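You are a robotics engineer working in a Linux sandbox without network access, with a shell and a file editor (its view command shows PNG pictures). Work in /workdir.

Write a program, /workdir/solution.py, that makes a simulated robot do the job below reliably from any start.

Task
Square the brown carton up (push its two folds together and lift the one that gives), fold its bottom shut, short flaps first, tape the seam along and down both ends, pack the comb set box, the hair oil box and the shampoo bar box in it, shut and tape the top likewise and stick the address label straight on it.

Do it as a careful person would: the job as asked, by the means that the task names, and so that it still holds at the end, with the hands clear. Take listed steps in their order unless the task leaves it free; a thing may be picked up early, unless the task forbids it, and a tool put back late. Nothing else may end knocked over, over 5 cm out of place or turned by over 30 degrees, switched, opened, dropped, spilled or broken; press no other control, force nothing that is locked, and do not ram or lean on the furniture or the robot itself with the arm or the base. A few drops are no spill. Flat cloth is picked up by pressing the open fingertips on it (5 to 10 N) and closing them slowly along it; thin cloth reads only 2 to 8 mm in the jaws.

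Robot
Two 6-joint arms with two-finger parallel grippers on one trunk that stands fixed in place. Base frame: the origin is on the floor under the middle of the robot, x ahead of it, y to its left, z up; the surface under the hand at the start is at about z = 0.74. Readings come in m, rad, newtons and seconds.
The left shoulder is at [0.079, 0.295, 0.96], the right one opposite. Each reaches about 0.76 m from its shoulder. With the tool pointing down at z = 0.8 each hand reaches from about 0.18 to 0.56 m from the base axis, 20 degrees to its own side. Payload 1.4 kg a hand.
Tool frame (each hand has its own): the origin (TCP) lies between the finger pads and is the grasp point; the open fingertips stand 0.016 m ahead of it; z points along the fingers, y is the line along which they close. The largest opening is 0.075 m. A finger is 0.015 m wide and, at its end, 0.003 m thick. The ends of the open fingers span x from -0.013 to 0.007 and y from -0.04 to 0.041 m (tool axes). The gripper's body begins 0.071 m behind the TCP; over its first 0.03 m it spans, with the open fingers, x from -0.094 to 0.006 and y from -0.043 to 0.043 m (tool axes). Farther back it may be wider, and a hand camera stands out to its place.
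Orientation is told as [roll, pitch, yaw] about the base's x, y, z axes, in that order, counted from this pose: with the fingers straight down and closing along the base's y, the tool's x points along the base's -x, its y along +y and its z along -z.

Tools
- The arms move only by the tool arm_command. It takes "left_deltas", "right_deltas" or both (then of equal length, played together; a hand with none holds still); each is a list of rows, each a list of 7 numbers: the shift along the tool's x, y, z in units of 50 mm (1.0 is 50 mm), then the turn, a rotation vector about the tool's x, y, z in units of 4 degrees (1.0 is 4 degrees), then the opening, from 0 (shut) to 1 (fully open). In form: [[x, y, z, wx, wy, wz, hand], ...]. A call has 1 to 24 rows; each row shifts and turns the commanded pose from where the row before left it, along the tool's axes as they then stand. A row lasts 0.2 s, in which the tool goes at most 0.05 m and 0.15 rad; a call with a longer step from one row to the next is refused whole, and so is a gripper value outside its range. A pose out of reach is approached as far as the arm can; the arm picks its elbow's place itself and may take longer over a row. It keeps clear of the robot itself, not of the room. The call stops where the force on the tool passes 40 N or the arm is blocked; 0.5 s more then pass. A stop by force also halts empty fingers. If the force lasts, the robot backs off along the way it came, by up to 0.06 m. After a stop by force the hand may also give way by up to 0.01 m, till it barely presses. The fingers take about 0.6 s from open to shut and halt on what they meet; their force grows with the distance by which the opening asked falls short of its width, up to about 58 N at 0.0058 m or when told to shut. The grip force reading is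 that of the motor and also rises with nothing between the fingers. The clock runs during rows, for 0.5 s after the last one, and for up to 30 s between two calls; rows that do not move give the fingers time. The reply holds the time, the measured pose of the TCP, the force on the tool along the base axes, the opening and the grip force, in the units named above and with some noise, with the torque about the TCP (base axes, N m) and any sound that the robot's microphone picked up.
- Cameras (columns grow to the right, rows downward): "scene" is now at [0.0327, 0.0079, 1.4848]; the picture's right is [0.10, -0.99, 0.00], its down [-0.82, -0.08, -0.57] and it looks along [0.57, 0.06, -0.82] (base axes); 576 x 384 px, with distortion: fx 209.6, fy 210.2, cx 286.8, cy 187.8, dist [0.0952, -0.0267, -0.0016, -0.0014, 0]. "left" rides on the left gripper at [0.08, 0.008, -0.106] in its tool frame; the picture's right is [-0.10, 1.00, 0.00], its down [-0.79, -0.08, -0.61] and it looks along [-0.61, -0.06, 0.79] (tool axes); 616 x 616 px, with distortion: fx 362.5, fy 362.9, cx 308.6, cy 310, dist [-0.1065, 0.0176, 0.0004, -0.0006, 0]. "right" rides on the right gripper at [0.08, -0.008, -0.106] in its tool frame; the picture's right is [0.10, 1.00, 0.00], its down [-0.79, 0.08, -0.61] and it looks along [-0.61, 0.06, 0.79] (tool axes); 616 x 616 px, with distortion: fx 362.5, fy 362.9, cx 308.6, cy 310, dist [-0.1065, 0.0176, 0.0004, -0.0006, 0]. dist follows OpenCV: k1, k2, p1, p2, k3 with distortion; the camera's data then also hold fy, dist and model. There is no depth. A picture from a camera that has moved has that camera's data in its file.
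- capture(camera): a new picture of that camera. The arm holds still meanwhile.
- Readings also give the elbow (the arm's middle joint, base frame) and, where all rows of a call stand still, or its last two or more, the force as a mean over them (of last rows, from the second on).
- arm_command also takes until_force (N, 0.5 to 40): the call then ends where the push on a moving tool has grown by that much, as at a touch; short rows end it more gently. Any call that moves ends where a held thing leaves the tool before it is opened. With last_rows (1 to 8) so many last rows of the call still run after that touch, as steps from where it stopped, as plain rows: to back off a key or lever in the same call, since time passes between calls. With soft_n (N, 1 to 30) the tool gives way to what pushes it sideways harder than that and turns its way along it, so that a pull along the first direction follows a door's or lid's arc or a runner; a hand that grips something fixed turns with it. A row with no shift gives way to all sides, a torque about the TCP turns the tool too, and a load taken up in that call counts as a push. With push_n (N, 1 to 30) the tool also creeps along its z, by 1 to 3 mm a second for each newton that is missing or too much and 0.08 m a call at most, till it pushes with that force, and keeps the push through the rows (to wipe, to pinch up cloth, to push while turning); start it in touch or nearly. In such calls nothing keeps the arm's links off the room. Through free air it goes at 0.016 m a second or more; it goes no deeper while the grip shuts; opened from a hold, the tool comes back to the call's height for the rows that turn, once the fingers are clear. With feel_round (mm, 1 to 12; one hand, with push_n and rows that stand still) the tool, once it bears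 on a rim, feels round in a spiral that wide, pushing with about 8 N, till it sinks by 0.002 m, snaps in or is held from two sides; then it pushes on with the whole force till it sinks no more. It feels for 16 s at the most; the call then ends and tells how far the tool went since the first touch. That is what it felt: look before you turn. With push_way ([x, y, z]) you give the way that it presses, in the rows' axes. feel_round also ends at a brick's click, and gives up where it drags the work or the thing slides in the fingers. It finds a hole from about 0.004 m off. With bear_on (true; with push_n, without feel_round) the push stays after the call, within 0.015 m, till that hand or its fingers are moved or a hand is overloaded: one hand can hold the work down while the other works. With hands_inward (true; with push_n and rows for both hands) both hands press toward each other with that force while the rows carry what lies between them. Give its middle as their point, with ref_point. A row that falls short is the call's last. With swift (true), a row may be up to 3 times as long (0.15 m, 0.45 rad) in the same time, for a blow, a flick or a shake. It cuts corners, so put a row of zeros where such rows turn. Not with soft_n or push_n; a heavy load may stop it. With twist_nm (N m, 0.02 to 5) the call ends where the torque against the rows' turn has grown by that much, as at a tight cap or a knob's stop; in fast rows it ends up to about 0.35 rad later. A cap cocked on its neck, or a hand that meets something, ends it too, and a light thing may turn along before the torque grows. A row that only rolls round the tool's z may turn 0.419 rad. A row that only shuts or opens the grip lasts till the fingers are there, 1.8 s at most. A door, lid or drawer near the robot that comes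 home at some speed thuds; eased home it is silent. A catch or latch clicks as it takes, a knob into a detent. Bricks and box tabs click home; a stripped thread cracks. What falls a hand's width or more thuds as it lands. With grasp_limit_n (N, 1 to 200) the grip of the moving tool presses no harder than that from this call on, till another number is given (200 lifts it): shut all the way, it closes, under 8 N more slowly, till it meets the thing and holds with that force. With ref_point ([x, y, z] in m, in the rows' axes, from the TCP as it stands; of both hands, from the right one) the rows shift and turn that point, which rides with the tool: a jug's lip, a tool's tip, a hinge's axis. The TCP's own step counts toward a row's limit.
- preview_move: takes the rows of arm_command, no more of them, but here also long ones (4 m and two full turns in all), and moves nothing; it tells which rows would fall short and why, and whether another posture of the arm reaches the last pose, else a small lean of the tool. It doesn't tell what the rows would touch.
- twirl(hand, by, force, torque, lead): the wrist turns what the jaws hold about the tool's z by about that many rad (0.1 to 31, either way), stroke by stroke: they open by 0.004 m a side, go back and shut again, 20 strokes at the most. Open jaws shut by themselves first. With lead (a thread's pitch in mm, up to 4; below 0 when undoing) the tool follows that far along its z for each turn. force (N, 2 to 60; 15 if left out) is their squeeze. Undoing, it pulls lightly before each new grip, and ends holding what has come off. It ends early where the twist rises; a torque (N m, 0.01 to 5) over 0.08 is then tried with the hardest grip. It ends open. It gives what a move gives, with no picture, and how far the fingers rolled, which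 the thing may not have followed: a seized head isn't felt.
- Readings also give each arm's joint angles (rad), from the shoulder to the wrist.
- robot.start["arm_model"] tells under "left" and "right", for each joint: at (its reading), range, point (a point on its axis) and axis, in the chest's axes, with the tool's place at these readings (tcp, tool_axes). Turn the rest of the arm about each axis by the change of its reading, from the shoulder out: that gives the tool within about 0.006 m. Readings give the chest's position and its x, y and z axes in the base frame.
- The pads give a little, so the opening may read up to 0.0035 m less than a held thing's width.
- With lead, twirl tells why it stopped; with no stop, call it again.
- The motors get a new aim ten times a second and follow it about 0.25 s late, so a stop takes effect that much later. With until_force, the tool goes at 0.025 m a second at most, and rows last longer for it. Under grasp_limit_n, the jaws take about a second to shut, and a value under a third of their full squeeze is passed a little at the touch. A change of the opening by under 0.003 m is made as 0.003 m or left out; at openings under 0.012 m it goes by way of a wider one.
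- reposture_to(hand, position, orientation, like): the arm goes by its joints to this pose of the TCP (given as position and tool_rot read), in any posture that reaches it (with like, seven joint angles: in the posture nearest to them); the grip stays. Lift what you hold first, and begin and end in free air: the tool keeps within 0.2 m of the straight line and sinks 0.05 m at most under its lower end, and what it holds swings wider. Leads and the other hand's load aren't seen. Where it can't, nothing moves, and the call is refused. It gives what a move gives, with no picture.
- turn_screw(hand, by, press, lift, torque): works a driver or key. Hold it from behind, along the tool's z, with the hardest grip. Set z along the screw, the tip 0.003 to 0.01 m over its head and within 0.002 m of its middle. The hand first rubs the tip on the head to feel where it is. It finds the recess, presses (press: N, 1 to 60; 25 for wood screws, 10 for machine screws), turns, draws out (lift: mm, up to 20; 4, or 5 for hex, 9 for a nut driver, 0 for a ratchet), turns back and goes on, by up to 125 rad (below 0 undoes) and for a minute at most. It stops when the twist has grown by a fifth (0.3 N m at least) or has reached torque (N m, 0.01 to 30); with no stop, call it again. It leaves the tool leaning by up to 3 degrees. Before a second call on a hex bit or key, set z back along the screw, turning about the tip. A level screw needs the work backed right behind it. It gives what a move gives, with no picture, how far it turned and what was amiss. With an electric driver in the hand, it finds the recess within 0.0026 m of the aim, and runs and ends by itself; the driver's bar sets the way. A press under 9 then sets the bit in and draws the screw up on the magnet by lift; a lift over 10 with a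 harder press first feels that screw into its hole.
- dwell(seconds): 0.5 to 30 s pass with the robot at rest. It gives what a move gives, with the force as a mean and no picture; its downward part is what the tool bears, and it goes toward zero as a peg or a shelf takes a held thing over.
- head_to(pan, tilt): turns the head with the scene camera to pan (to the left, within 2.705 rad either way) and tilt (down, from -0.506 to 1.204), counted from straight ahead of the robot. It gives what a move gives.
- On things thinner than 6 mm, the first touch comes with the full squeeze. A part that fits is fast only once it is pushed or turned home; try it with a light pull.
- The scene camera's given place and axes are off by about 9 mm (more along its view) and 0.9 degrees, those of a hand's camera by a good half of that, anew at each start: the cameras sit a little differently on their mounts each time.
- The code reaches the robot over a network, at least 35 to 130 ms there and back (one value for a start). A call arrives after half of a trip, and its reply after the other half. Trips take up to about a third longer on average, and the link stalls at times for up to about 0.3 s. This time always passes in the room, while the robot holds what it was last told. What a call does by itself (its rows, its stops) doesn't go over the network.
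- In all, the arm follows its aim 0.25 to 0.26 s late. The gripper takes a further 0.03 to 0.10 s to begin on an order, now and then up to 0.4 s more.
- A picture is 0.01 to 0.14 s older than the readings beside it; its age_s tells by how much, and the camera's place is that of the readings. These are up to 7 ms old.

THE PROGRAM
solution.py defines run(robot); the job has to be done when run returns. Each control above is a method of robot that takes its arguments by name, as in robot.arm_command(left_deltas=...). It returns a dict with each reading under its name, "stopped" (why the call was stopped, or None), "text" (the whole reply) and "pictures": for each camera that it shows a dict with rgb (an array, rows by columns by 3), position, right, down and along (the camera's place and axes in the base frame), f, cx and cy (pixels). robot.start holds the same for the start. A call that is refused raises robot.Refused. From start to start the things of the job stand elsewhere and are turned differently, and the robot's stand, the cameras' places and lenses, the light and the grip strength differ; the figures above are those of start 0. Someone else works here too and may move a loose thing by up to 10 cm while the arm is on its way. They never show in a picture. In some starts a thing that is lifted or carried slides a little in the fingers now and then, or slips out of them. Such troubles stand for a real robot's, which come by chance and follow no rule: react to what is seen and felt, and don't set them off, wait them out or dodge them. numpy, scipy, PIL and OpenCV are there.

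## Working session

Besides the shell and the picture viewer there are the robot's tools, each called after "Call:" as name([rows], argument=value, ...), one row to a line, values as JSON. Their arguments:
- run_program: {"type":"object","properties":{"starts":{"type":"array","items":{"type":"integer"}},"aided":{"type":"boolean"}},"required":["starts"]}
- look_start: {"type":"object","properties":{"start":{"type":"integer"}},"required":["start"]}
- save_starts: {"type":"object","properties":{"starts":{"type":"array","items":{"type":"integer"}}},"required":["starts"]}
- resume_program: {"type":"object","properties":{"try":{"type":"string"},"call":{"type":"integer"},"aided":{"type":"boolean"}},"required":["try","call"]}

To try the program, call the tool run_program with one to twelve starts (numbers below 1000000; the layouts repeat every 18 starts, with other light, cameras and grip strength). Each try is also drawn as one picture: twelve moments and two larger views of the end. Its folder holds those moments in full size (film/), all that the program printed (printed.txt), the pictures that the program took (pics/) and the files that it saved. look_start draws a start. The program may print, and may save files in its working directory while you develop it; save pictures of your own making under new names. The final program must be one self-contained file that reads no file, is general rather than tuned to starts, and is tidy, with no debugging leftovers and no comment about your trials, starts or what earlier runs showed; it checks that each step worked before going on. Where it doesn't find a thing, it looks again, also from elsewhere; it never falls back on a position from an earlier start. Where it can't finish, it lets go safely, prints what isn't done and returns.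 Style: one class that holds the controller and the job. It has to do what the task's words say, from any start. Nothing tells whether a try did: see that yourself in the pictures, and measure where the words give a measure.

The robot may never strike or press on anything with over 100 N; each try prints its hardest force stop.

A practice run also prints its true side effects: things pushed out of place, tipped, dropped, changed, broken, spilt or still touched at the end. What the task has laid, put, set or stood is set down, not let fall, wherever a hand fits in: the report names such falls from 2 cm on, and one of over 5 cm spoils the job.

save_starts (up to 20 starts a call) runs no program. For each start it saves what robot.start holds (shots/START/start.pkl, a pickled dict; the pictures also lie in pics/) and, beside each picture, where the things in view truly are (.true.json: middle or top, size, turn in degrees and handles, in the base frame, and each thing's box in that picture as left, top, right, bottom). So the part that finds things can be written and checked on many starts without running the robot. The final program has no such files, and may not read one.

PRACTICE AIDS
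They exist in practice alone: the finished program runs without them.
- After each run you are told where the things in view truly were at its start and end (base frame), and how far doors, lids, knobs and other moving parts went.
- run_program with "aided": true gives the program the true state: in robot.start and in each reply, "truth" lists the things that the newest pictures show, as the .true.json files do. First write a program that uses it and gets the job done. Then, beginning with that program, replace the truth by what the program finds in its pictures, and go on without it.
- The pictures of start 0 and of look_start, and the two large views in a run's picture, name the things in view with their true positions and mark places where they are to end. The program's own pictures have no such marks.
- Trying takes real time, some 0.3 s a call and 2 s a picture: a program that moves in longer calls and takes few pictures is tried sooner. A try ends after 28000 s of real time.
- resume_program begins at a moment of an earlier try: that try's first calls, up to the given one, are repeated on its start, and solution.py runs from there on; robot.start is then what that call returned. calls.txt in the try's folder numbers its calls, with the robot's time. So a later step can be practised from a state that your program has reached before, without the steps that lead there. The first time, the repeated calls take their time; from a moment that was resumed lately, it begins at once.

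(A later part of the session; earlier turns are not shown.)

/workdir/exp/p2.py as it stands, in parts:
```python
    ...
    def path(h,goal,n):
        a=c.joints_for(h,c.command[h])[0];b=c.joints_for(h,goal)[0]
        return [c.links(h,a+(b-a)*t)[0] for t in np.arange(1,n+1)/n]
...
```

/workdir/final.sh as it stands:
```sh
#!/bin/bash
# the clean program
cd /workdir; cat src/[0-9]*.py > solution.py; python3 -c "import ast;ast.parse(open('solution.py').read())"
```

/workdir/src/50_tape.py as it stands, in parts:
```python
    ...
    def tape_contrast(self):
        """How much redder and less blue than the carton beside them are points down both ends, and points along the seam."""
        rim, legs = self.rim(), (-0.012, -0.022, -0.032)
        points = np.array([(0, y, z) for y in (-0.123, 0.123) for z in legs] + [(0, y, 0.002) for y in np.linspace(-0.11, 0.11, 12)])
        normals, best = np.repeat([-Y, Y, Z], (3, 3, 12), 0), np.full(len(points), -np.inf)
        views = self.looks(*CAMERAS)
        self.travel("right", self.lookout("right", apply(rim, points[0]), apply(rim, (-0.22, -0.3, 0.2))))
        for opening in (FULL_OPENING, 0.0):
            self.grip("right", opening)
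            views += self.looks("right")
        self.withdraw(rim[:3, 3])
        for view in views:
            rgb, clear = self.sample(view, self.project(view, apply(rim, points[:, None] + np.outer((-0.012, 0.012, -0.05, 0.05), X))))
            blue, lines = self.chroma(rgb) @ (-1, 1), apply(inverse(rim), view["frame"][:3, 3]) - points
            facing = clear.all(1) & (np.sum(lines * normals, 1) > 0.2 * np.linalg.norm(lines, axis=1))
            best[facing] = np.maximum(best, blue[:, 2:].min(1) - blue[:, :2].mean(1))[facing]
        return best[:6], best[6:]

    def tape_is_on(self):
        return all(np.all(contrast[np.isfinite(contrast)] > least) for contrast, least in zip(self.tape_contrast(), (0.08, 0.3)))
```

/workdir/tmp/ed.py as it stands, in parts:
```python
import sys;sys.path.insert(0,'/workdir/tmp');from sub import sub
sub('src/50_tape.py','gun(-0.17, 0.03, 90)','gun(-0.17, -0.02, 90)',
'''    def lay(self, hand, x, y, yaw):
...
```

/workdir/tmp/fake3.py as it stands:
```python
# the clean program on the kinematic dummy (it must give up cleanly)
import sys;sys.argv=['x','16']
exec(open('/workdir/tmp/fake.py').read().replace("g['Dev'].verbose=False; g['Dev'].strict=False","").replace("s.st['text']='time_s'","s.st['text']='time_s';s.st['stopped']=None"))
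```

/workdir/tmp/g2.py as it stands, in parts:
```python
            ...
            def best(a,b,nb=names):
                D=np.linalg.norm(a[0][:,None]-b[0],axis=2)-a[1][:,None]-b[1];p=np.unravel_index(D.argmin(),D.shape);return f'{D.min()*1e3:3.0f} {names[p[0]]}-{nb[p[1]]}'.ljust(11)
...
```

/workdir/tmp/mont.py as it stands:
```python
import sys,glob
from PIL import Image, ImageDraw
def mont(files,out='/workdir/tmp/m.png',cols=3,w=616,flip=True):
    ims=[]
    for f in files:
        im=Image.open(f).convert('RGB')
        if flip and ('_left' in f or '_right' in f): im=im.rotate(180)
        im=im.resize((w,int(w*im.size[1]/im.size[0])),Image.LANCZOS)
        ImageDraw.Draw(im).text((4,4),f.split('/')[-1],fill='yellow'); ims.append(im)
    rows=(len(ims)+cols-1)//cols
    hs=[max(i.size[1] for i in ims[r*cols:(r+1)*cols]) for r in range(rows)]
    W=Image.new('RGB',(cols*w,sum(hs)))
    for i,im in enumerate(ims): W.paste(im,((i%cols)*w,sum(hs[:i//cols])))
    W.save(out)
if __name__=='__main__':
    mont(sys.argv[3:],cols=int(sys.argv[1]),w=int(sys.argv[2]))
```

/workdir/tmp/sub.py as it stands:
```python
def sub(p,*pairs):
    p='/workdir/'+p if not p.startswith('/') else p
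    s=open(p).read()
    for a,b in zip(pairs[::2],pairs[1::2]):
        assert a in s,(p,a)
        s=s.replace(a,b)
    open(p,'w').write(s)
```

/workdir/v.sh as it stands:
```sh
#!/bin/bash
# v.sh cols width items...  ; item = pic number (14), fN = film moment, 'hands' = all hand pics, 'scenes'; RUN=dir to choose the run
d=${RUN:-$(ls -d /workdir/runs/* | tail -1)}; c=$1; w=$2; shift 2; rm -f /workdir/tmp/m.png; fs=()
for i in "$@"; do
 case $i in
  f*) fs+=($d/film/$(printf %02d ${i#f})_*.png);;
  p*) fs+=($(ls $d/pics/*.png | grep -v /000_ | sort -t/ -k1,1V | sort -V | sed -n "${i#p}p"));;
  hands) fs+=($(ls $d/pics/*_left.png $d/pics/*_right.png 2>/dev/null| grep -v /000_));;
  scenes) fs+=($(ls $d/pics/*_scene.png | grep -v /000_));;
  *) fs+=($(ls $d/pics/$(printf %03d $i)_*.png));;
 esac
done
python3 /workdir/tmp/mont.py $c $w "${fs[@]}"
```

```bash
cd /workdir && ls runs/110_start229/pics | sed 's/\..*//' | sort -n -u | tr '\n' ' ' | cut -c1-100 >/dev/null; RUN=runs/110_start229 ./v.sh 3 500 1030 1033 1126 1129 1222 1225 2>&1 | tail -3; ls runs/110_start229/pics | grep -E "^10[23]" | grep png
```

```text
ls: cannot access 'runs/110_start229/pics/1030_*.png': No such file or directory
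ls: cannot access 'runs/110_start229/pics/1033_*.png': No such file or directory
1022_left.png
1023_right.png
1024_scene.png
1026_left.png
1027_right.png
1028_scene.png
1032_right.png
1035_right.png
```

```bash
cd /workdir && RUN=runs/110_start229 ./v.sh 3 500 1032 1035 1126 1129 1222 1225 2>&1 | tail -3
```

```text
(no output)
```

View /workdir/tmp/m.png

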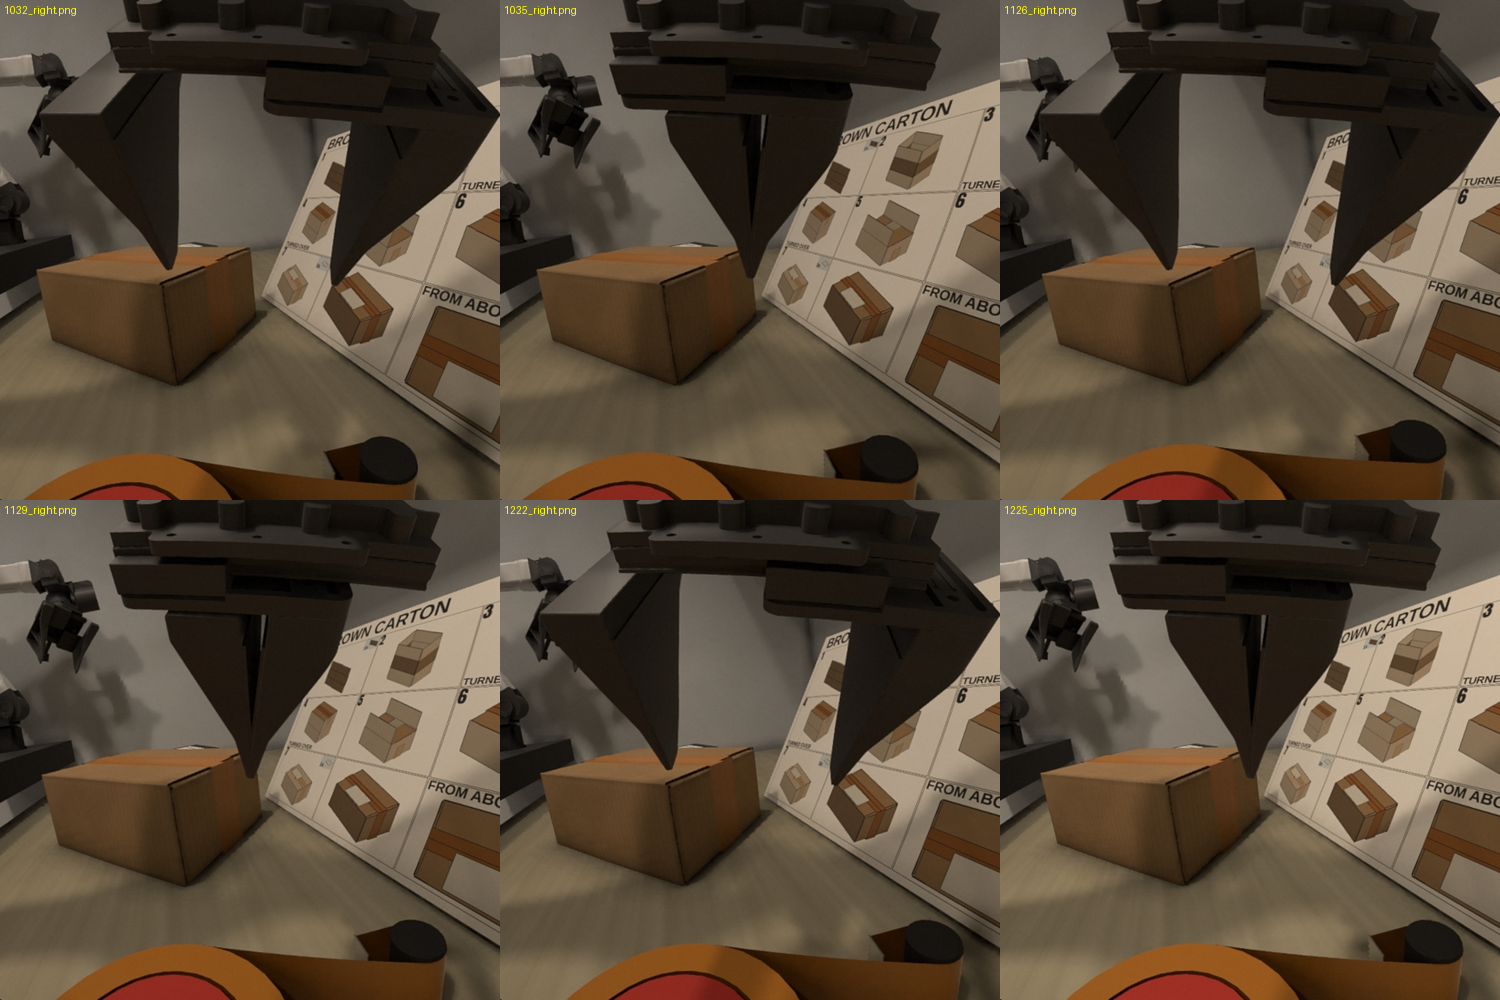

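```bash
cd /workdir && python3 - <<'E'
import sys; sys.path.insert(0,'tmp')
from sub import sub
sub('src/50_tape.py',
'''"""How much redder and less blue than the carton beside them are points down both ends, and points along the seam."""''',
'''"""How much redder and less blue than the carton beside them are points down the right end, the left end and the seam."""''',
'return best[:6], best[6:]','return best[:3], best[3:6], best[6:]',
'zip(self.tape_contrast(), (0.08, 0.3)))','zip(self.tape_contrast(), (0.035, 0.08, 0.3)))')
E
grep -n "tape_contrast" -r exp/*.py tmp/*.py | head; ./final.sh; timeout 300 python3 tmp/fake3.py 2>&1 | tail -5
```

```text
Trouble in trying to lay the gun ready: the gun's handle is not in the fingers.
Trouble in trying to lay the gun ready: the gun's handle is not in the fingers.
Trouble in trying to lay the gun ready: the gun's handle is not in the fingers.
Giving up: could not lay the gun ready.
Not done: lay the gun ready; square the carton up; stand it on its top; fold its bottom shut; tape its bottom; turn it over; pack the comb set box; pack the hair oil box; pack the shampoo bar box; fold its top shut; tape its top; put the gun back; stick the label on straight.
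```

Call:
run_program(starts=[234,235,236,237,238,239,240,241,242,243,244,245])

```text
start 234: the program ran to its end; ended at 1099 s after 729 calls; force stops 0; side effects: none; picture: runs/111_start234/film.png
truly, at the start (base frame, m): brown carton middle [0.486, -0.035, 0.742], turned -89.0 degrees; comb set box middle [0.358, 0.193, 0.753], turned -91.0 degrees; brown carton inside top [0.441, -0.036, 0.828], turned -89.0 degrees; hair oil box middle [0.429, 0.188, 0.76], turned -95.0 degrees; shampoo bar box middle [0.516, 0.18, 0.756], turned -90.0 degrees; address label middle [0.606, 0.202, 0.815], turned -81.0 degrees; brown carton left bottom flap middle [0.395, -0.002, 0.749], turned to 0.0 degrees (shut 90.0, open 0.0); brown carton front bottom flap middle [0.392, -0.037, 0.742], turned to 0.0 degrees (shut 90.0, open 0.0); brown carton back bottom flap middle [0.396, -0.207, 0.752], turned to 0.0 degrees (shut 90.0, open 0.0); brown carton left wall middle [0.485, 0.0, 0.749], turned to 2.0 degrees (shut 90.0, open 0.0); brown carton right bottom flap middle [0.4, -0.242, 0.745], turned to -0.0 degrees (shut 90.0, open 0.0); brown carton back wall middle [0.489, -0.205, 0.752], turned to 178.0 degrees (shut 90.0, open 0.0); brown carton left top flap middle [0.575, 0.002, 0.749], turned to 0.0 degrees (shut 90.0, open 0.0); brown carton front top flap middle [0.58, -0.033, 0.742], turned to 0.0 degrees (shut 90.0, open 0.0); brown carton back top flap middle [0.583, -0.203, 0.752], turned to 0.0 degrees (shut 90.0, open 0.0); label feeder middle [0.632, 0.206, 0.777], turned -81.0 degrees
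truly, at the end (base frame, m): brown carton middle [0.512, -0.057, 0.792], turned -85.0 degrees; comb set box middle [0.358, 0.193, 0.753], turned -91.0 degrees; hair oil box middle [0.428, 0.193, 0.76], turned -96.0 degrees; shampoo bar box middle [0.516, 0.18, 0.756], turned -90.0 degrees; address label middle [0.606, 0.202, 0.815], turned -81.0 degrees; brown carton back top flap middle [0.341, -0.08, 0.886], turned to 1.1 degrees (shut 90.0, open 0.0); brown carton right top flap middle [0.438, -0.19, 0.882], turned to 0.0 degrees (shut 90.0, open 0.0); brown carton left top flap middle [0.415, 0.052, 0.882], turned to 1.2 degrees (shut 90.0, open 0.0); brown carton back wall middle [0.34, -0.08, 0.792], turned to 92.2 degrees (shut 90.0, open 0.0); brown carton right wall middle [0.437, -0.19, 0.792], turned to 87.8 degrees (shut 90.0, open 0.0); brown carton left wall middle [0.414, 0.053, 0.792], turned to 87.8 degrees (shut 90.0, open 0.0); brown carton right bottom flap middle [0.432, -0.147, 0.749], turned to 94.6 degrees (shut 90.0, open 0.0); brown carton back bottom flap middle [0.383, -0.076, 0.742], turned to 90.4 degrees (shut 90.0, open 0.0); brown carton front top flap middle [0.511, -0.058, 0.886], turned to 1.4 degrees (shut 90.0, open 0.0); red tape gun middle [0.479, -0.405, 0.769], turned 2.0 degrees; brown carton left bottom flap middle [0.42, 0.01, 0.75], turned to 95.2 degrees (shut 90.0, open 0.0)
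truly, parts that move: brown carton left bottom flap turns from 90 (shut) to 0 (open) degrees: 0 at the start, -0.4 to 161.5 on the way, 95.2 at the end; brown carton front bottom flap turns from 90 (shut) to 0 (open) degrees: 0 at the start, -0.5 to 90.6 on the way, 90.4 at the end; brown carton back bottom flap turns from 90 (shut) to 0 (open) degrees: 0 at the start, -10.6 to 90.4 on the way, 90.4 at the end; brown carton left wall turns from 90 (shut) to 0 (open) degrees: 2 at the start, 2 to 134.1 on the way, 87.8 at the end; brown carton right bottom flap turns from 90 (shut) to 0 (open) degrees: -0 at the start, -0.9 to 160.1 on the way, 94.6 at the end; brown carton back wall turns from 90 (shut) to 0 (open) degrees: 178 at the start, 45.9 to 178 on the way, 92.2 at the end; brown carton left top flap turns from 90 (shut) to 0 (open) degrees: 0 at the start, 0 to 2.2 on the way, 1.2 at the end; brown carton front top flap turns from 90 (shut) to 0 (open) degrees: 0 at the start, -7.2 to 2.1 on the way, 1.4 at the end
Trouble in trying to tape the seam: the arms were stopped (stopped in row 16 (right hand): the held thing left the tool).
Trouble in trying to pack the comb set box: something is in the hand's way.
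Trouble in trying to pack the comb set box: something is in the hand's way.
Trouble in trying to pack the comb set box: something is in the hand's way.
Trouble in trying to pack the comb set box: something is in the hand's way.
Trouble in trying to pack the comb set box: something is in the hand's way.
Giving up: could not pack the comb set box.
Not done: pack the comb set box; pack the hair oil box; pack the shampoo bar box; fold its top shut; tape its top; put the gun back; stick the label on straight.

start 235: the program ran to its end; ended at 2086 s after 1295 calls; force stops 4, the hardest at 40 N; side effects: none; picture: runs/111_start235/film.png
truly, at the start (base frame, m): brown carton middle [0.38, 0.006, 0.742], turned -87.0 degrees; comb set box middle [0.314, 0.233, 0.753], turned -89.0 degrees; brown carton inside top [0.335, 0.004, 0.828], turned -87.0 degrees; hair oil box middle [0.383, 0.217, 0.76], turned -86.0 degrees; shampoo bar box middle [0.467, 0.212, 0.756], turned -99.0 degrees; address label middle [0.554, 0.223, 0.815], turned -94.0 degrees; brown carton back bottom flap middle [0.295, -0.168, 0.752], turned to 0.0 degrees (shut 90.0, open 0.0); brown carton front bottom flap middle [0.286, 0.001, 0.742], turned to 0.0 degrees (shut 90.0, open 0.0); brown carton left bottom flap middle [0.288, 0.036, 0.749], turned to 0.0 degrees (shut 90.0, open 0.0); brown carton back wall middle [0.389, -0.164, 0.752], turned to 178.0 degrees (shut 90.0, open 0.0); brown carton left wall middle [0.378, 0.041, 0.749], turned to 2.0 degrees (shut 90.0, open 0.0); brown carton back top flap middle [0.482, -0.159, 0.752], turned to 0.0 degrees (shut 90.0, open 0.0); brown carton front top flap middle [0.474, 0.011, 0.742], turned to 0.0 degrees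 (shut 90.0, open 0.0); brown carton left top flap middle [0.468, 0.046, 0.749], turned to 0.0 degrees (shut 90.0, open 0.0); label feeder middle [0.58, 0.221, 0.777], turned -94.0 degrees; red tape gun middle [0.443, -0.355, 0.769], turned 2.0 degrees
truly, at the end (base frame, m): brown carton middle [0.498, -0.034, 0.792], turned -43.0 degrees; address label middle [0.462, -0.078, 0.845], turned -134.0 degrees; brown carton back top flap middle [0.413, -0.133, 0.843], turned to 90.2 degrees (shut 90.0, open 0.0); brown carton back wall middle [0.383, -0.165, 0.792], turned to 92.3 degrees (shut 90.0, open 0.0); brown carton left top flap middle [0.384, -0.044, 0.834], turned to 96.3 degrees (shut 90.0, open 0.0); brown carton right top flap middle [0.497, -0.154, 0.839], turned to 90.0 degrees (shut 90.0, open 0.0); brown carton front top flap middle [0.468, -0.065, 0.843], turned to 90.3 degrees (shut 90.0, open 0.0); red tape gun middle [0.437, -0.358, 0.769], turned 2.0 degrees; brown carton left wall middle [0.352, -0.016, 0.792], turned to 87.7 degrees (shut 90.0, open 0.0); brown carton back bottom flap middle [0.413, -0.133, 0.742], turned to 90.0 degrees (shut 90.0, open 0.0); brown carton right wall middle [0.529, -0.183, 0.792], turned to 87.7 degrees (shut 90.0, open 0.0); label feeder middle [0.581, 0.221, 0.777], turned -94.0 degrees
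truly, parts that move: brown carton back bottom flap turns from 90 (shut) to 0 (open) degrees: 0 at the start, -11.3 to 90.4 on the way, 90 at the end; brown carton front bottom flap turns from 90 (shut) to 0 (open) degrees: 0 at the start, -1.5 to 90.5 on the way, 90 at the end; brown carton left bottom flap turns from 90 (shut) to 0 (open) degrees: 0 at the start, -0.3 to 160.5 on the way, 89.7 at the end; brown carton back wall turns from 90 (shut) to 0 (open) degrees: 178 at the start, 47.7 to 178 on the way, 92.3 at the end; brown carton left wall turns from 90 (shut) to 0 (open) degrees: 2 at the start, 2 to 132.3 on the way, 87.7 at the end; brown carton back top flap turns from 90 (shut) to 0 (open) degrees: 0 at the start, -1.1 to 90.3 on the way, 90.2 at the end; brown carton front top flap turns from 90 (shut) to 0 (open) degrees: 0 at the start, -4.6 to 90.3 on the way, 90.3 at the end; brown carton left top flap turns from 90 (shut) to 0 (open) degrees: 0 at the start, 0 to 159.4 on the way, 96.3 at the end
Trouble in trying to lay the gun ready: the arms were stopped (stopped in row 6 (right hand): the held thing left the tool).
Trouble in trying to tape the seam: the gun's roller is off its way.
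Trouble in trying to tape the seam: the arms were stopped (stopped in row 1 (right hand): the force on the tool passed its limit at 40 N (the readings are from after the stop)).
Trouble in trying to tape the seam: the arms were stopped (stopped in row 1 (right hand): the force on the tool passed its limit at 40 N (the readings are from after the stop)).
Trouble in trying to tape the seam: the arms were stopped (stopped in row 24 (right hand): the arm was blocked).
The carton is packed, taped and labelled.

start 236: the program ran to its end; ended at 1582 s after 1036 calls; force stops 0; side effects: none; picture: runs/111_start236/film.png
truly, at the start (base frame, m): brown carton middle [0.424, -0.039, 0.742], turned -78.0 degrees; comb set box middle [0.336, 0.202, 0.753], turned -88.0 degrees; brown carton inside top [0.38, -0.048, 0.828], turned -78.0 degrees; hair oil box middle [0.43, 0.223, 0.76], turned -88.0 degrees; shampoo bar box middle [0.511, 0.222, 0.756], turned -78.0 degrees; address label middle [0.595, 0.255, 0.815], turned -91.0 degrees; brown carton front bottom flap middle [0.332, -0.058, 0.742], turned to 0.0 degrees (shut 90.0, open 0.0); brown carton left bottom flap middle [0.328, -0.023, 0.749], turned to 0.0 degrees (shut 90.0, open 0.0); brown carton left wall middle [0.416, -0.005, 0.749], turned to 2.0 degrees (shut 90.0, open 0.0); brown carton back bottom flap middle [0.367, -0.225, 0.752], turned to 0.0 degrees (shut 90.0, open 0.0); brown carton back wall middle [0.459, -0.205, 0.752], turned to 178.0 degrees (shut 90.0, open 0.0); brown carton left top flap middle [0.504, 0.014, 0.749], turned to 0.0 degrees (shut 90.0, open 0.0); brown carton front top flap middle [0.515, -0.019, 0.742], turned to 0.0 degrees (shut 90.0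, open 0.0); label feeder middle [0.621, 0.254, 0.777], turned -91.0 degrees; brown carton back top flap middle [0.551, -0.185, 0.752], turned to 0.0 degrees (shut 90.0, open 0.0); red tape gun middle [0.463, -0.389, 0.769], turned 5.0 degrees
truly, at the end (base frame, m): brown carton middle [0.474, -0.007, 0.792], turned -42.0 degrees; address label middle [0.442, -0.047, 0.845], turned -133.0 degrees; brown carton back top flap middle [0.391, -0.108, 0.843], turned to 90.2 degrees (shut 90.0, open 0.0); brown carton back wall middle [0.362, -0.139, 0.792], turned to 92.3 degrees (shut 90.0, open 0.0); brown carton left top flap middle [0.361, -0.019, 0.833], turned to 97.7 degrees (shut 90.0, open 0.0); brown carton right top flap middle [0.475, -0.127, 0.839], turned to 90.0 degrees (shut 90.0, open 0.0); brown carton left wall middle [0.328, 0.009, 0.792], turned to 87.7 degrees (shut 90.0, open 0.0); brown carton front top flap middle [0.445, -0.039, 0.843], turned to 90.3 degrees (shut 90.0, open 0.0); brown carton back bottom flap middle [0.391, -0.108, 0.742], turned to 90.0 degrees (shut 90.0, open 0.0); brown carton right wall middle [0.508, -0.155, 0.792], turned to 87.7 degrees (shut 90.0, open 0.0); red tape gun middle [0.456, -0.387, 0.769], turned 6.0 degrees
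truly, parts that move: brown carton front bottom flap turns from 90 (shut) to 0 (open) degrees: 0 at the start, 0 to 90.6 on the way, 90.1 at the end; brown carton left bottom flap turns from 90 (shut) to 0 (open) degrees: 0 at the start, -0.1 to 161.7 on the way, 89.7 at the end; brown carton left wall turns from 90 (shut) to 0 (open) degrees: 2 at the start, 2 to 133.9 on the way, 87.7 at the end; brown carton back bottom flap turns from 90 (shut) to 0 (open) degrees: 0 at the start, -10.3 to 90.4 on the way, 90 at the end; brown carton back wall turns from 90 (shut) to 0 (open) degrees: 178 at the start, 46.1 to 178 on the way, 92.3 at the end; brown carton left top flap turns from 90 (shut) to 0 (open) degrees: 0 at the start, -1.4 to 161.4 on the way, 97.7 at the end; brown carton front top flap turns from 90 (shut) to 0 (open) degrees: 0 at the start, -0.4 to 90.3 on the way, 90.3 at the end; brown carton back top flap turns from 90 (shut) to 0 (open) degrees: 0 at the start, 0 to 90.3 on the way, 90.2 at the end
Trouble in trying to bend the left flap: the left flap jams.
The carton is packed, taped and labelled.

start 237: the program ran to its end; ended at 1802 s after 1193 calls; force stops 0; side effects: none; picture: runs/111_start237/film.png
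truly, at the start (base frame, m): brown carton middle [0.501, -0.043, 0.742], turned -104.0 degrees; comb set box middle [0.345, 0.205, 0.753], turned -90.0 degrees; brown carton inside top [0.457, -0.032, 0.828], turned -104.0 degrees; hair oil box middle [0.412, 0.267, 0.76], turned -85.0 degrees; shampoo bar box middle [0.505, 0.205, 0.756], turned -90.0 degrees; address label middle [0.599, 0.205, 0.815], turned -90.0 degrees; brown carton back bottom flap middle [0.368, -0.185, 0.752], turned to 0.0 degrees (shut 90.0, open 0.0); brown carton right bottom flap middle [0.364, -0.22, 0.745], turned to -0.0 degrees (shut 90.0, open 0.0); brown carton front bottom flap middle [0.41, -0.02, 0.742], turned to 0.0 degrees (shut 90.0, open 0.0); brown carton left bottom flap middle [0.422, 0.013, 0.749], turned to 0.0 degrees (shut 90.0, open 0.0); brown carton back wall middle [0.459, -0.207, 0.752], turned to 178.0 degrees (shut 90.0, open 0.0); brown carton left wall middle [0.509, -0.008, 0.749], turned to 2.0 degrees (shut 90.0, open 0.0); brown carton back top flap middle [0.55, -0.23, 0.752], turned to 0.0 degrees (shut 90.0, open 0.0); brown carton front top flap middle [0.592, -0.065, 0.742], turned to 0.0 degrees (shut 90.0, open 0.0); brown carton left top flap middle [0.596, -0.03, 0.749], turned to 0.0 degrees (shut 90.0, open 0.0); label feeder middle [0.625, 0.205, 0.777], turned -90.0 degrees
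truly, at the end (base frame, m): brown carton middle [0.473, -0.008, 0.792], turned -40.0 degrees; address label middle [0.439, -0.054, 0.845], turned -131.0 degrees; brown carton back top flap middle [0.394, -0.111, 0.843], turned to 90.2 degrees (shut 90.0, open 0.0); brown carton back wall middle [0.366, -0.144, 0.792], turned to 91.9 degrees (shut 90.0, open 0.0); brown carton left top flap middle [0.36, -0.025, 0.835], turned to 95.7 degrees (shut 90.0, open 0.0); brown carton right top flap middle [0.479, -0.127, 0.839], turned to 89.9 degrees (shut 90.0, open 0.0); brown carton left wall middle [0.326, 0.002, 0.792], turned to 88.1 degrees (shut 90.0, open 0.0); brown carton front top flap middle [0.445, -0.041, 0.843], turned to 89.7 degrees (shut 90.0, open 0.0); brown carton back bottom flap middle [0.394, -0.111, 0.742], turned to 90.0 degrees (shut 90.0, open 0.0); brown carton right wall middle [0.513, -0.154, 0.792], turned to 88.1 degrees (shut 90.0, open 0.0); red tape gun middle [0.489, -0.445, 0.769], turned 10.0 degrees
truly, parts that move: brown carton back bottom flap turns from 90 (shut) to 0 (open) degrees: 0 at the start, -11.5 to 90 on the way, 90 at the end; brown carton right bottom flap turns from 90 (shut) to 0 (open) degrees: -0 at the start, -0.4 to 157.5 on the way, 89.7 at the end; brown carton front bottom flap turns from 90 (shut) to 0 (open) degrees: 0 at the start, 0 to 90.6 on the way, 90 at the end; brown carton left bottom flap turns from 90 (shut) to 0 (open) degrees: 0 at the start, -1 to 161.8 on the way, 89.7 at the end; brown carton back wall turns from 90 (shut) to 0 (open) degrees: 178 at the start, 46.5 to 178 on the way, 91.9 at the end; brown carton left wall turns from 90 (shut) to 0 (open) degrees: 2 at the start,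 2 to 133.5 on the way, 88.1 at the end; brown carton back top flap turns from 90 (shut) to 0 (open) degrees: 0 at the start, -0.6 to 90.3 on the way, 90.2 at the end; brown carton front top flap turns from 90 (shut) to 0 (open) degrees: 0 at the start, -4.9 to 89.7 on the way, 89.7 at the end
Trouble in trying to tape the seam: the gun's roller is off its way.
Trouble in trying to tape the seam: the gun's roller is off its way.
Trouble in trying to pack the shampoo bar box: the shampoo bar box has been moved.
The carton is packed, taped and labelled.

start 238: the program ran to its end; ended at 1355 s after 702 calls; force stops 0; side effects: post gun is still touched; picture: runs/111_start238/film.png
truly, at the start (base frame, m): brown carton middle [0.445, 0.288, 0.742], turned -33.0 degrees; comb set box middle [0.221, 0.336, 0.753], turned -45.0 degrees; brown carton inside top [0.42, 0.251, 0.828], turned -33.0 degrees; hair oil box middle [0.226, 0.445, 0.76], turned -45.0 degrees; shampoo bar box middle [0.302, 0.491, 0.756], turned 114.0 degrees; address label middle [0.364, 0.571, 0.815], turned -32.0 degrees; brown carton left bottom flap middle [0.366, 0.232, 0.749], turned to 0.0 degrees (shut 90.0, open 0.0); brown carton left wall middle [0.415, 0.307, 0.749], turned to 2.0 degrees (shut 90.0, open 0.0); brown carton front bottom flap middle [0.393, 0.21, 0.742], turned to 0.0 degrees (shut 90.0, open 0.0); brown carton left top flap middle [0.465, 0.382, 0.749], turned to 0.0 degrees (shut 90.0, open 0.0); label feeder middle [0.378, 0.593, 0.777], turned -32.0 degrees; brown carton front top flap middle [0.497, 0.366, 0.742], turned to 0.0 degrees (shut 90.0, open 0.0); brown carton back bottom flap middle [0.535, 0.116, 0.752], turned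 to 0.0 degrees (shut 90.0, open 0.0); brown carton right bottom flap middle [0.566, 0.1, 0.745], turned to -0.0 degrees (shut 90.0, open 0.0); brown carton back wall middle [0.586, 0.194, 0.752], turned to 178.0 degrees (shut 90.0, open 0.0)
truly, at the end (base frame, m): brown carton middle [0.385, 0.067, 0.876], turned -22.0 degrees; comb set box middle [0.221, 0.336, 0.753], turned -45.0 degrees; brown carton inside top [0.417, 0.147, 0.921], turned -22.0 degrees; hair oil box middle [0.226, 0.445, 0.76], turned -45.0 degrees; shampoo bar box middle [0.302, 0.491, 0.756], turned 114.0 degrees; address label middle [0.364, 0.571, 0.815], turned -32.0 degrees; red tape gun middle [0.208, 0.238, 1.061], turned -7.0 degrees; brown carton left bottom flap middle [0.347, 0.174, 0.917], turned to 98.1 degrees (shut 90.0, open 0.0); brown carton back bottom flap middle [0.44, 0.185, 0.927], turned to 90.3 degrees (shut 90.0, open 0.0); brown carton left wall middle [0.308, 0.192, 0.876], turned to 87.7 degrees (shut 90.0, open 0.0); brown carton back wall middle [0.456, 0.225, 0.876], turned to 92.3 degrees (shut 90.0, open 0.0); brown carton front bottom flap middle [0.401, 0.107, 0.927], turned to 90.4 degrees (shut 90.0, open 0.0); brown carton right bottom flap middle [0.494, 0.118, 0.922], turned to 91.7 degrees (shut 90.0, open 0.0); brown carton left top flap middle [0.308, 0.192, 0.787], turned to 0.3 degrees (shut 90.0, open 0.0); brown carton right wall middle [0.533, 0.1, 0.876], turned to 87.7 degrees (shut 90.0, open 0.0); brown carton front top flap middle [0.385, 0.068, 0.783], turned to 1.4 degrees (shut 90.0, open 0.0)
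truly, parts that move: brown carton left bottom flap turns from 90 (shut) to 0 (open) degrees: 0 at the start, -2.8 to 161.9 on the way, 98.1 at the end; brown carton left wall turns from 90 (shut) to 0 (open) degrees: 2 at the start, 2 to 134.3 on the way, 87.7 at the end; brown carton front bottom flap turns from 90 (shut) to 0 (open) degrees: 0 at the start, -1.4 to 90.7 on the way, 90.4 at the end; brown carton left top flap turns from 90 (shut) to 0 (open) degrees: 0 at the start, 0 to 0.3 on the way, 0.3 at the end; brown carton front top flap turns from 90 (shut) to 0 (open) degrees: 0 at the start, -0.4 to 2 on the way, 1.4 at the end; brown carton back bottom flap turns from 90 (shut) to 0 (open) degrees: 0 at the start, -11.1 to 90.3 on the way, 90.3 at the end; brown carton right bottom flap turns from 90 (shut) to 0 (open) degrees: -0 at the start, -0.5 to 151.5 on the way, 91.7 at the end; brown carton back wall turns from 90 (shut) to 0 (open) degrees: 178 at the start, 45.7 to 178 on the way, 92.3 at the end
Trouble in trying to tape the seam: the gun's roller is off its way.
Trouble in trying to lay the gun ready: the arms were stopped (stopped in row 6 (right hand): the held thing left the tool).
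Trouble in trying to tape the seam: the arms were stopped (right hand out of reach, approached as far as the arm can: row 8 (row 8: the arm would meet the other arm).
Trouble in trying to tape the seam: the left arm finds no free way.
Trouble in trying to tape the seam: the left arm finds no free way.
Trouble in trying to tape the seam: the left arm finds no free way.
Trouble in trying to tape the seam: the left arm finds no free way.
Giving up: could not tape the seam.
Not done: tape its bottom; turn it over; pack the comb set box; pack the hair oil box; pack the shampoo bar box; fold its top shut; tape its top; put the gun back; stick the label on straight.

start 239: the program ran to its end; ended at 1637 s after 1088 calls; force stops 0; side effects: none; picture: runs/111_start239/film.png
truly, at the start (base frame, m): brown carton middle [0.456, -0.07, 0.742], turned -98.0 degrees; comb set box middle [0.304, 0.163, 0.753], turned -94.0 degrees; brown carton inside top [0.411, -0.063, 0.828], turned -98.0 degrees; hair oil box middle [0.377, 0.196, 0.76], turned -88.0 degrees; shampoo bar box middle [0.443, 0.161, 0.756], turned -89.0 degrees; address label middle [0.56, 0.177, 0.815], turned -100.0 degrees; brown carton front bottom flap middle [0.363, -0.057, 0.742], turned to 0.0 degrees (shut 90.0, open 0.0); brown carton left bottom flap middle [0.371, -0.022, 0.749], turned to 0.0 degrees (shut 90.0, open 0.0); brown carton back bottom flap middle [0.339, -0.225, 0.752], turned to 0.0 degrees (shut 90.0, open 0.0); brown carton left wall middle [0.46, -0.035, 0.749], turned to 2.0 degrees (shut 90.0, open 0.0); brown carton back wall middle [0.432, -0.238, 0.752], turned to 178.0 degrees (shut 90.0, open 0.0); brown carton left top flap middle [0.55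, -0.048, 0.749], turned to 0.0 degrees (shut 90.0, open 0.0); brown carton front top flap middle [0.548, -0.083, 0.742], turned to 0.0 degrees (shut 90.0, open 0.0); label feeder middle [0.586, 0.172, 0.777], turned -100.0 degrees; brown carton back top flap middle [0.525, -0.251, 0.752], turned to 0.0 degrees (shut 90.0, open 0.0)
truly, at the end (base frame, m): brown carton middle [0.492, -0.013, 0.792], turned -45.0 degrees; address label middle [0.455, -0.056, 0.845], turned -135.0 degrees; brown carton back top flap middle [0.405, -0.11, 0.843], turned to 90.2 degrees (shut 90.0, open 0.0); brown carton back wall middle [0.375, -0.141, 0.792], turned to 92.3 degrees (shut 90.0, open 0.0); brown carton left top flap middle [0.378, -0.021, 0.835], turned to 95.8 degrees (shut 90.0, open 0.0); brown carton right top flap middle [0.489, -0.133, 0.839], turned to 90.0 degrees (shut 90.0, open 0.0); brown carton left wall middle [0.346, 0.008, 0.792], turned to 87.7 degrees (shut 90.0, open 0.0); brown carton front top flap middle [0.462, -0.044, 0.843], turned to 90.3 degrees (shut 90.0, open 0.0); brown carton back bottom flap middle [0.405, -0.11, 0.742], turned to 90.0 degrees (shut 90.0, open 0.0); brown carton right wall middle [0.52, -0.163, 0.792], turned to 87.7 degrees (shut 90.0, open 0.0); red tape gun middle [0.439, -0.433, 0.769], turned 7.0 degrees
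truly, parts that move: brown carton front bottom flap turns from 90 (shut) to 0 (open) degrees: 0 at the start, -0.5 to 90.7 on the way, 90.3 at the end; brown carton left bottom flap turns from 90 (shut) to 0 (open) degrees: 0 at the start, 0 to 162.9 on the way, 89.7 at the end; brown carton back bottom flap turns from 90 (shut) to 0 (open) degrees: 0 at the start, -10.8 to 90.2 on the way, 90 at the end; brown carton left wall turns from 90 (shut) to 0 (open) degrees: 2 at the start, 2 to 133.4 on the way, 87.7 at the end; brown carton back wall turns from 90 (shut) to 0 (open) degrees: 178 at the start, 46.6 to 178 on the way, 92.3 at the end; brown carton left top flap turns from 90 (shut) to 0 (open) degrees: 0 at the start, -0.8 to 158.5 on the way, 95.8 at the end; brown carton front top flap turns from 90 (shut) to 0 (open) degrees: 0 at the start, -4.4 to 90.3 on the way, 90.3 at the end; brown carton back top flap turns from 90 (shut) to 0 (open) degrees: 0 at the start, 0 to 90.3 on the way, 90.2 at the end
The carton is packed, taped and labelled.

start 240: the program ran to its end; ended at 1496 s after 1004 calls; force stops 0; side effects: none; picture: runs/111_start240/film.png
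truly, at the start (base frame, m): brown carton middle [0.488, 0.012, 0.742], turned -82.0 degrees; comb set box middle [0.367, 0.275, 0.753], turned 96.0 degrees; brown carton inside top [0.444, 0.006, 0.828], turned -82.0 degrees; hair oil box middle [0.482, 0.244, 0.76], turned -81.0 degrees; shampoo bar box middle [0.56, 0.229, 0.756], turned -95.0 degrees; address label middle [0.661, 0.266, 0.815], turned -104.0 degrees; brown carton front bottom flap middle [0.395, -0.001, 0.742], turned to 0.0 degrees (shut 90.0, open 0.0); brown carton left bottom flap middle [0.394, 0.034, 0.749], turned to 0.0 degrees (shut 90.0, open 0.0); brown carton back bottom flap middle [0.419, -0.17, 0.752], turned to 0.0 degrees (shut 90.0, open 0.0); brown carton left wall middle [0.483, 0.047, 0.749], turned to 2.0 degrees (shut 90.0, open 0.0); brown carton back wall middle [0.512, -0.156, 0.752], turned to 178.0 degrees (shut 90.0, open 0.0); brown carton left top flap middle [0.572, 0.059, 0.749], turned to 0.0 degrees (shut 90.0, open 0.0); brown carton front top flap middle [0.581, 0.025, 0.742], turned to 0.0 degrees (shut 90.0, open 0.0); brown carton back top flap middle [0.605, -0.143, 0.752], turned to 0.0 degrees (shut 90.0, open 0.0)
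truly, at the end (base frame, m): brown carton middle [0.49, -0.015, 0.792], turned -43.0 degrees; address label middle [0.456, -0.054, 0.845], turned -134.0 degrees; brown carton back top flap middle [0.406, -0.114, 0.843], turned to 90.2 degrees (shut 90.0, open 0.0); brown carton back wall middle [0.376, -0.146, 0.792], turned to 92.3 degrees (shut 90.0, open 0.0); brown carton left top flap middle [0.377, -0.025, 0.834], turned to 96.9 degrees (shut 90.0, open 0.0); brown carton right top flap middle [0.489, -0.135, 0.839], turned to 90.0 degrees (shut 90.0, open 0.0); brown carton left wall middle [0.344, 0.003, 0.792], turned to 87.7 degrees (shut 90.0, open 0.0); brown carton front top flap middle [0.461, -0.046, 0.843], turned to 90.3 degrees (shut 90.0, open 0.0); brown carton back bottom flap middle [0.406, -0.114, 0.742], turned to 90.0 degrees (shut 90.0, open 0.0); brown carton right wall middle [0.522, -0.164, 0.792], turned to 87.7 degrees (shut 90.0, open 0.0); red tape gun middle [0.506, -0.374, 0.769], turned 12.0 degrees
truly, parts that move: brown carton front bottom flap turns from 90 (shut) to 0 (open) degrees: 0 at the start, 0 to 90.7 on the way, 90 at the end; brown carton left bottom flap turns from 90 (shut) to 0 (open) degrees: 0 at the start, 0 to 162.3 on the way, 89.7 at the end; brown carton back bottom flap turns from 90 (shut) to 0 (open) degrees: 0 at the start, -9.2 to 90.4 on the way, 90 at the end; brown carton left wall turns from 90 (shut) to 0 (open) degrees: 2 at the start, 2 to 135 on the way, 87.7 at the end; brown carton back wall turns from 90 (shut) to 0 (open) degrees: 178 at the start, 45 to 178 on the way, 92.3 at the end; brown carton left top flap turns from 90 (shut) to 0 (open) degrees: 0 at the start, -0.7 to 160.3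 on the way, 96.9 at the end; brown carton front top flap turns from 90 (shut) to 0 (open) degrees: 0 at the start, -0.8 to 90.3 on the way, 90.3 at the end; brown carton back top flap turns from 90 (shut) to 0 (open) degrees: 0 at the start, -0.1 to 90.3 on the way, 90.2 at the end
The carton is packed, taped and labelled.

start 241: the program ran to its end; ended at 2083 s after 1323 calls; force stops 0; side effects: none; picture: runs/111_start241/film.png
truly, at the start (base frame, m): brown carton middle [0.488, -0.05, 0.742], turned -95.0 degrees; comb set box middle [0.385, 0.272, 0.753], turned 90.0 degrees; brown carton inside top [0.443, -0.046, 0.828], turned -95.0 degrees; hair oil box middle [0.479, 0.207, 0.76], turned -88.0 degrees; shampoo bar box middle [0.558, 0.168, 0.756], turned -73.0 degrees; address label middle [0.649, 0.185, 0.815], turned -90.0 degrees; brown carton front bottom flap middle [0.394, -0.043, 0.742], turned to 0.0 degrees (shut 90.0, open 0.0); brown carton back bottom flap middle [0.381, -0.212, 0.752], turned to 0.0 degrees (shut 90.0, open 0.0); brown carton left bottom flap middle [0.401, -0.008, 0.749], turned to 0.0 degrees (shut 90.0, open 0.0); brown carton left wall middle [0.491, -0.015, 0.749], turned to 2.0 degrees (shut 90.0, open 0.0); brown carton back wall middle [0.474, -0.219, 0.752], turned to 178.0 degrees (shut 90.0, open 0.0); label feeder middle [0.675, 0.185, 0.777], turned -90.0 degrees; brown carton left top flap middle [0.58, -0.022, 0.749], turned to 0.0 degrees (shut 90.0, open 0.0); brown carton front top flap middle [0.581, -0.057, 0.742], turned to 0.0 degrees (shut 90.0, open 0.0); brown carton back top flap middle [0.568, -0.227, 0.752], turned to 0.0 degrees (shut 90.0, open 0.0)
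truly, at the end (base frame, m): brown carton middle [0.493, -0.015, 0.792], turned -42.0 degrees; address label middle [0.456, -0.052, 0.845], turned -132.0 degrees; brown carton back top flap middle [0.402, -0.109, 0.843], turned to 90.3 degrees (shut 90.0, open 0.0); brown carton back wall middle [0.373, -0.141, 0.792], turned to 88.1 degrees (shut 90.0, open 0.0); brown carton left top flap middle [0.373, -0.027, 0.834], turned to 97.2 degrees (shut 90.0, open 0.0); brown carton right top flap middle [0.493, -0.129, 0.839], turned to 90.0 degrees (shut 90.0, open 0.0); brown carton left wall middle [0.342, 0.002, 0.792], turned to 91.9 degrees (shut 90.0, open 0.0); brown carton front top flap middle [0.464, -0.048, 0.843], turned to 90.3 degrees (shut 90.0, open 0.0); brown carton back bottom flap middle [0.402, -0.109, 0.742], turned to 90.0 degrees (shut 90.0, open 0.0); brown carton right wall middle [0.524, -0.159, 0.792], turned to 91.9 degrees (shut 90.0, open 0.0); red tape gun middle [0.517, -0.425, 0.769], turned -6.0 degrees
truly, parts that move: brown carton front bottom flap turns from 90 (shut) to 0 (open) degrees: 0 at the start, -1.3 to 90.7 on the way, 90 at the end; brown carton back bottom flap turns from 90 (shut) to 0 (open) degrees: 0 at the start, -9.9 to 90.4 on the way, 90 at the end; brown carton left bottom flap turns from 90 (shut) to 0 (open) degrees: 0 at the start, -0.5 to 160.9 on the way, 89.7 at the end; brown carton left wall turns from 90 (shut) to 0 (open) degrees: 2 at the start, 2 to 134.8 on the way, 91.9 at the end; brown carton back wall turns from 90 (shut) to 0 (open) degrees: 178 at the start, 45.2 to 178 on the way, 88.1 at the end; brown carton left top flap turns from 90 (shut) to 0 (open) degrees: 0 at the start, -2.3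 to 160.6 on the way, 97.2 at the end; brown carton front top flap turns from 90 (shut) to 0 (open) degrees: 0 at the start, -9.3 to 90.3 on the way, 90.3 at the end; brown carton back top flap turns from 90 (shut) to 0 (open) degrees: 0 at the start, -0.5 to 90.4 on the way, 90.3 at the end
Trouble in trying to pack the shampoo bar box: the shampoo bar box has been moved.
The carton is packed, taped and labelled.

start 242: the program ran to its end; ended at 1758 s after 1055 calls; force stops 0; side effects: none; picture: runs/111_start242/film.png
truly, at the start (base frame, m): brown carton middle [0.366, 0.101, 0.742], turned -86.0 degrees; comb set box middle [0.261, 0.355, 0.753], turned 88.0 degrees; brown carton inside top [0.322, 0.098, 0.828], turned -86.0 degrees; hair oil box middle [0.337, 0.308, 0.76], turned -93.0 degrees; shampoo bar box middle [0.424, 0.287, 0.756], turned -92.0 degrees; address label middle [0.506, 0.295, 0.815], turned -88.0 degrees; brown carton back bottom flap middle [0.285, -0.075, 0.752], turned to 0.0 degrees (shut 90.0, open 0.0); brown carton front bottom flap middle [0.273, 0.094, 0.742], turned to 0.0 degrees (shut 90.0, open 0.0); brown carton back wall middle [0.378, -0.068, 0.752], turned to 178.0 degrees (shut 90.0, open 0.0); brown carton left bottom flap middle [0.274, 0.13, 0.749], turned to 0.0 degrees (shut 90.0, open 0.0); brown carton left wall middle [0.364, 0.136, 0.749], turned to 2.0 degrees (shut 90.0, open 0.0); brown carton back top flap middle [0.472, -0.061, 0.752], turned to 0.0 degrees (shut 90.0, open 0.0); label feeder middle [0.532, 0.296, 0.777], turned -88.0 degrees; brown carton front top flap middle [0.46, 0.108, 0.742], turned to 0.0 degrees (shut 90.0, open 0.0); brown carton left top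 flap middle [0.453, 0.143, 0.749], turned to 0.0 degrees (shut 90.0, open 0.0); red tape gun middle [0.388, -0.332, 0.769], turned -16.0 degrees
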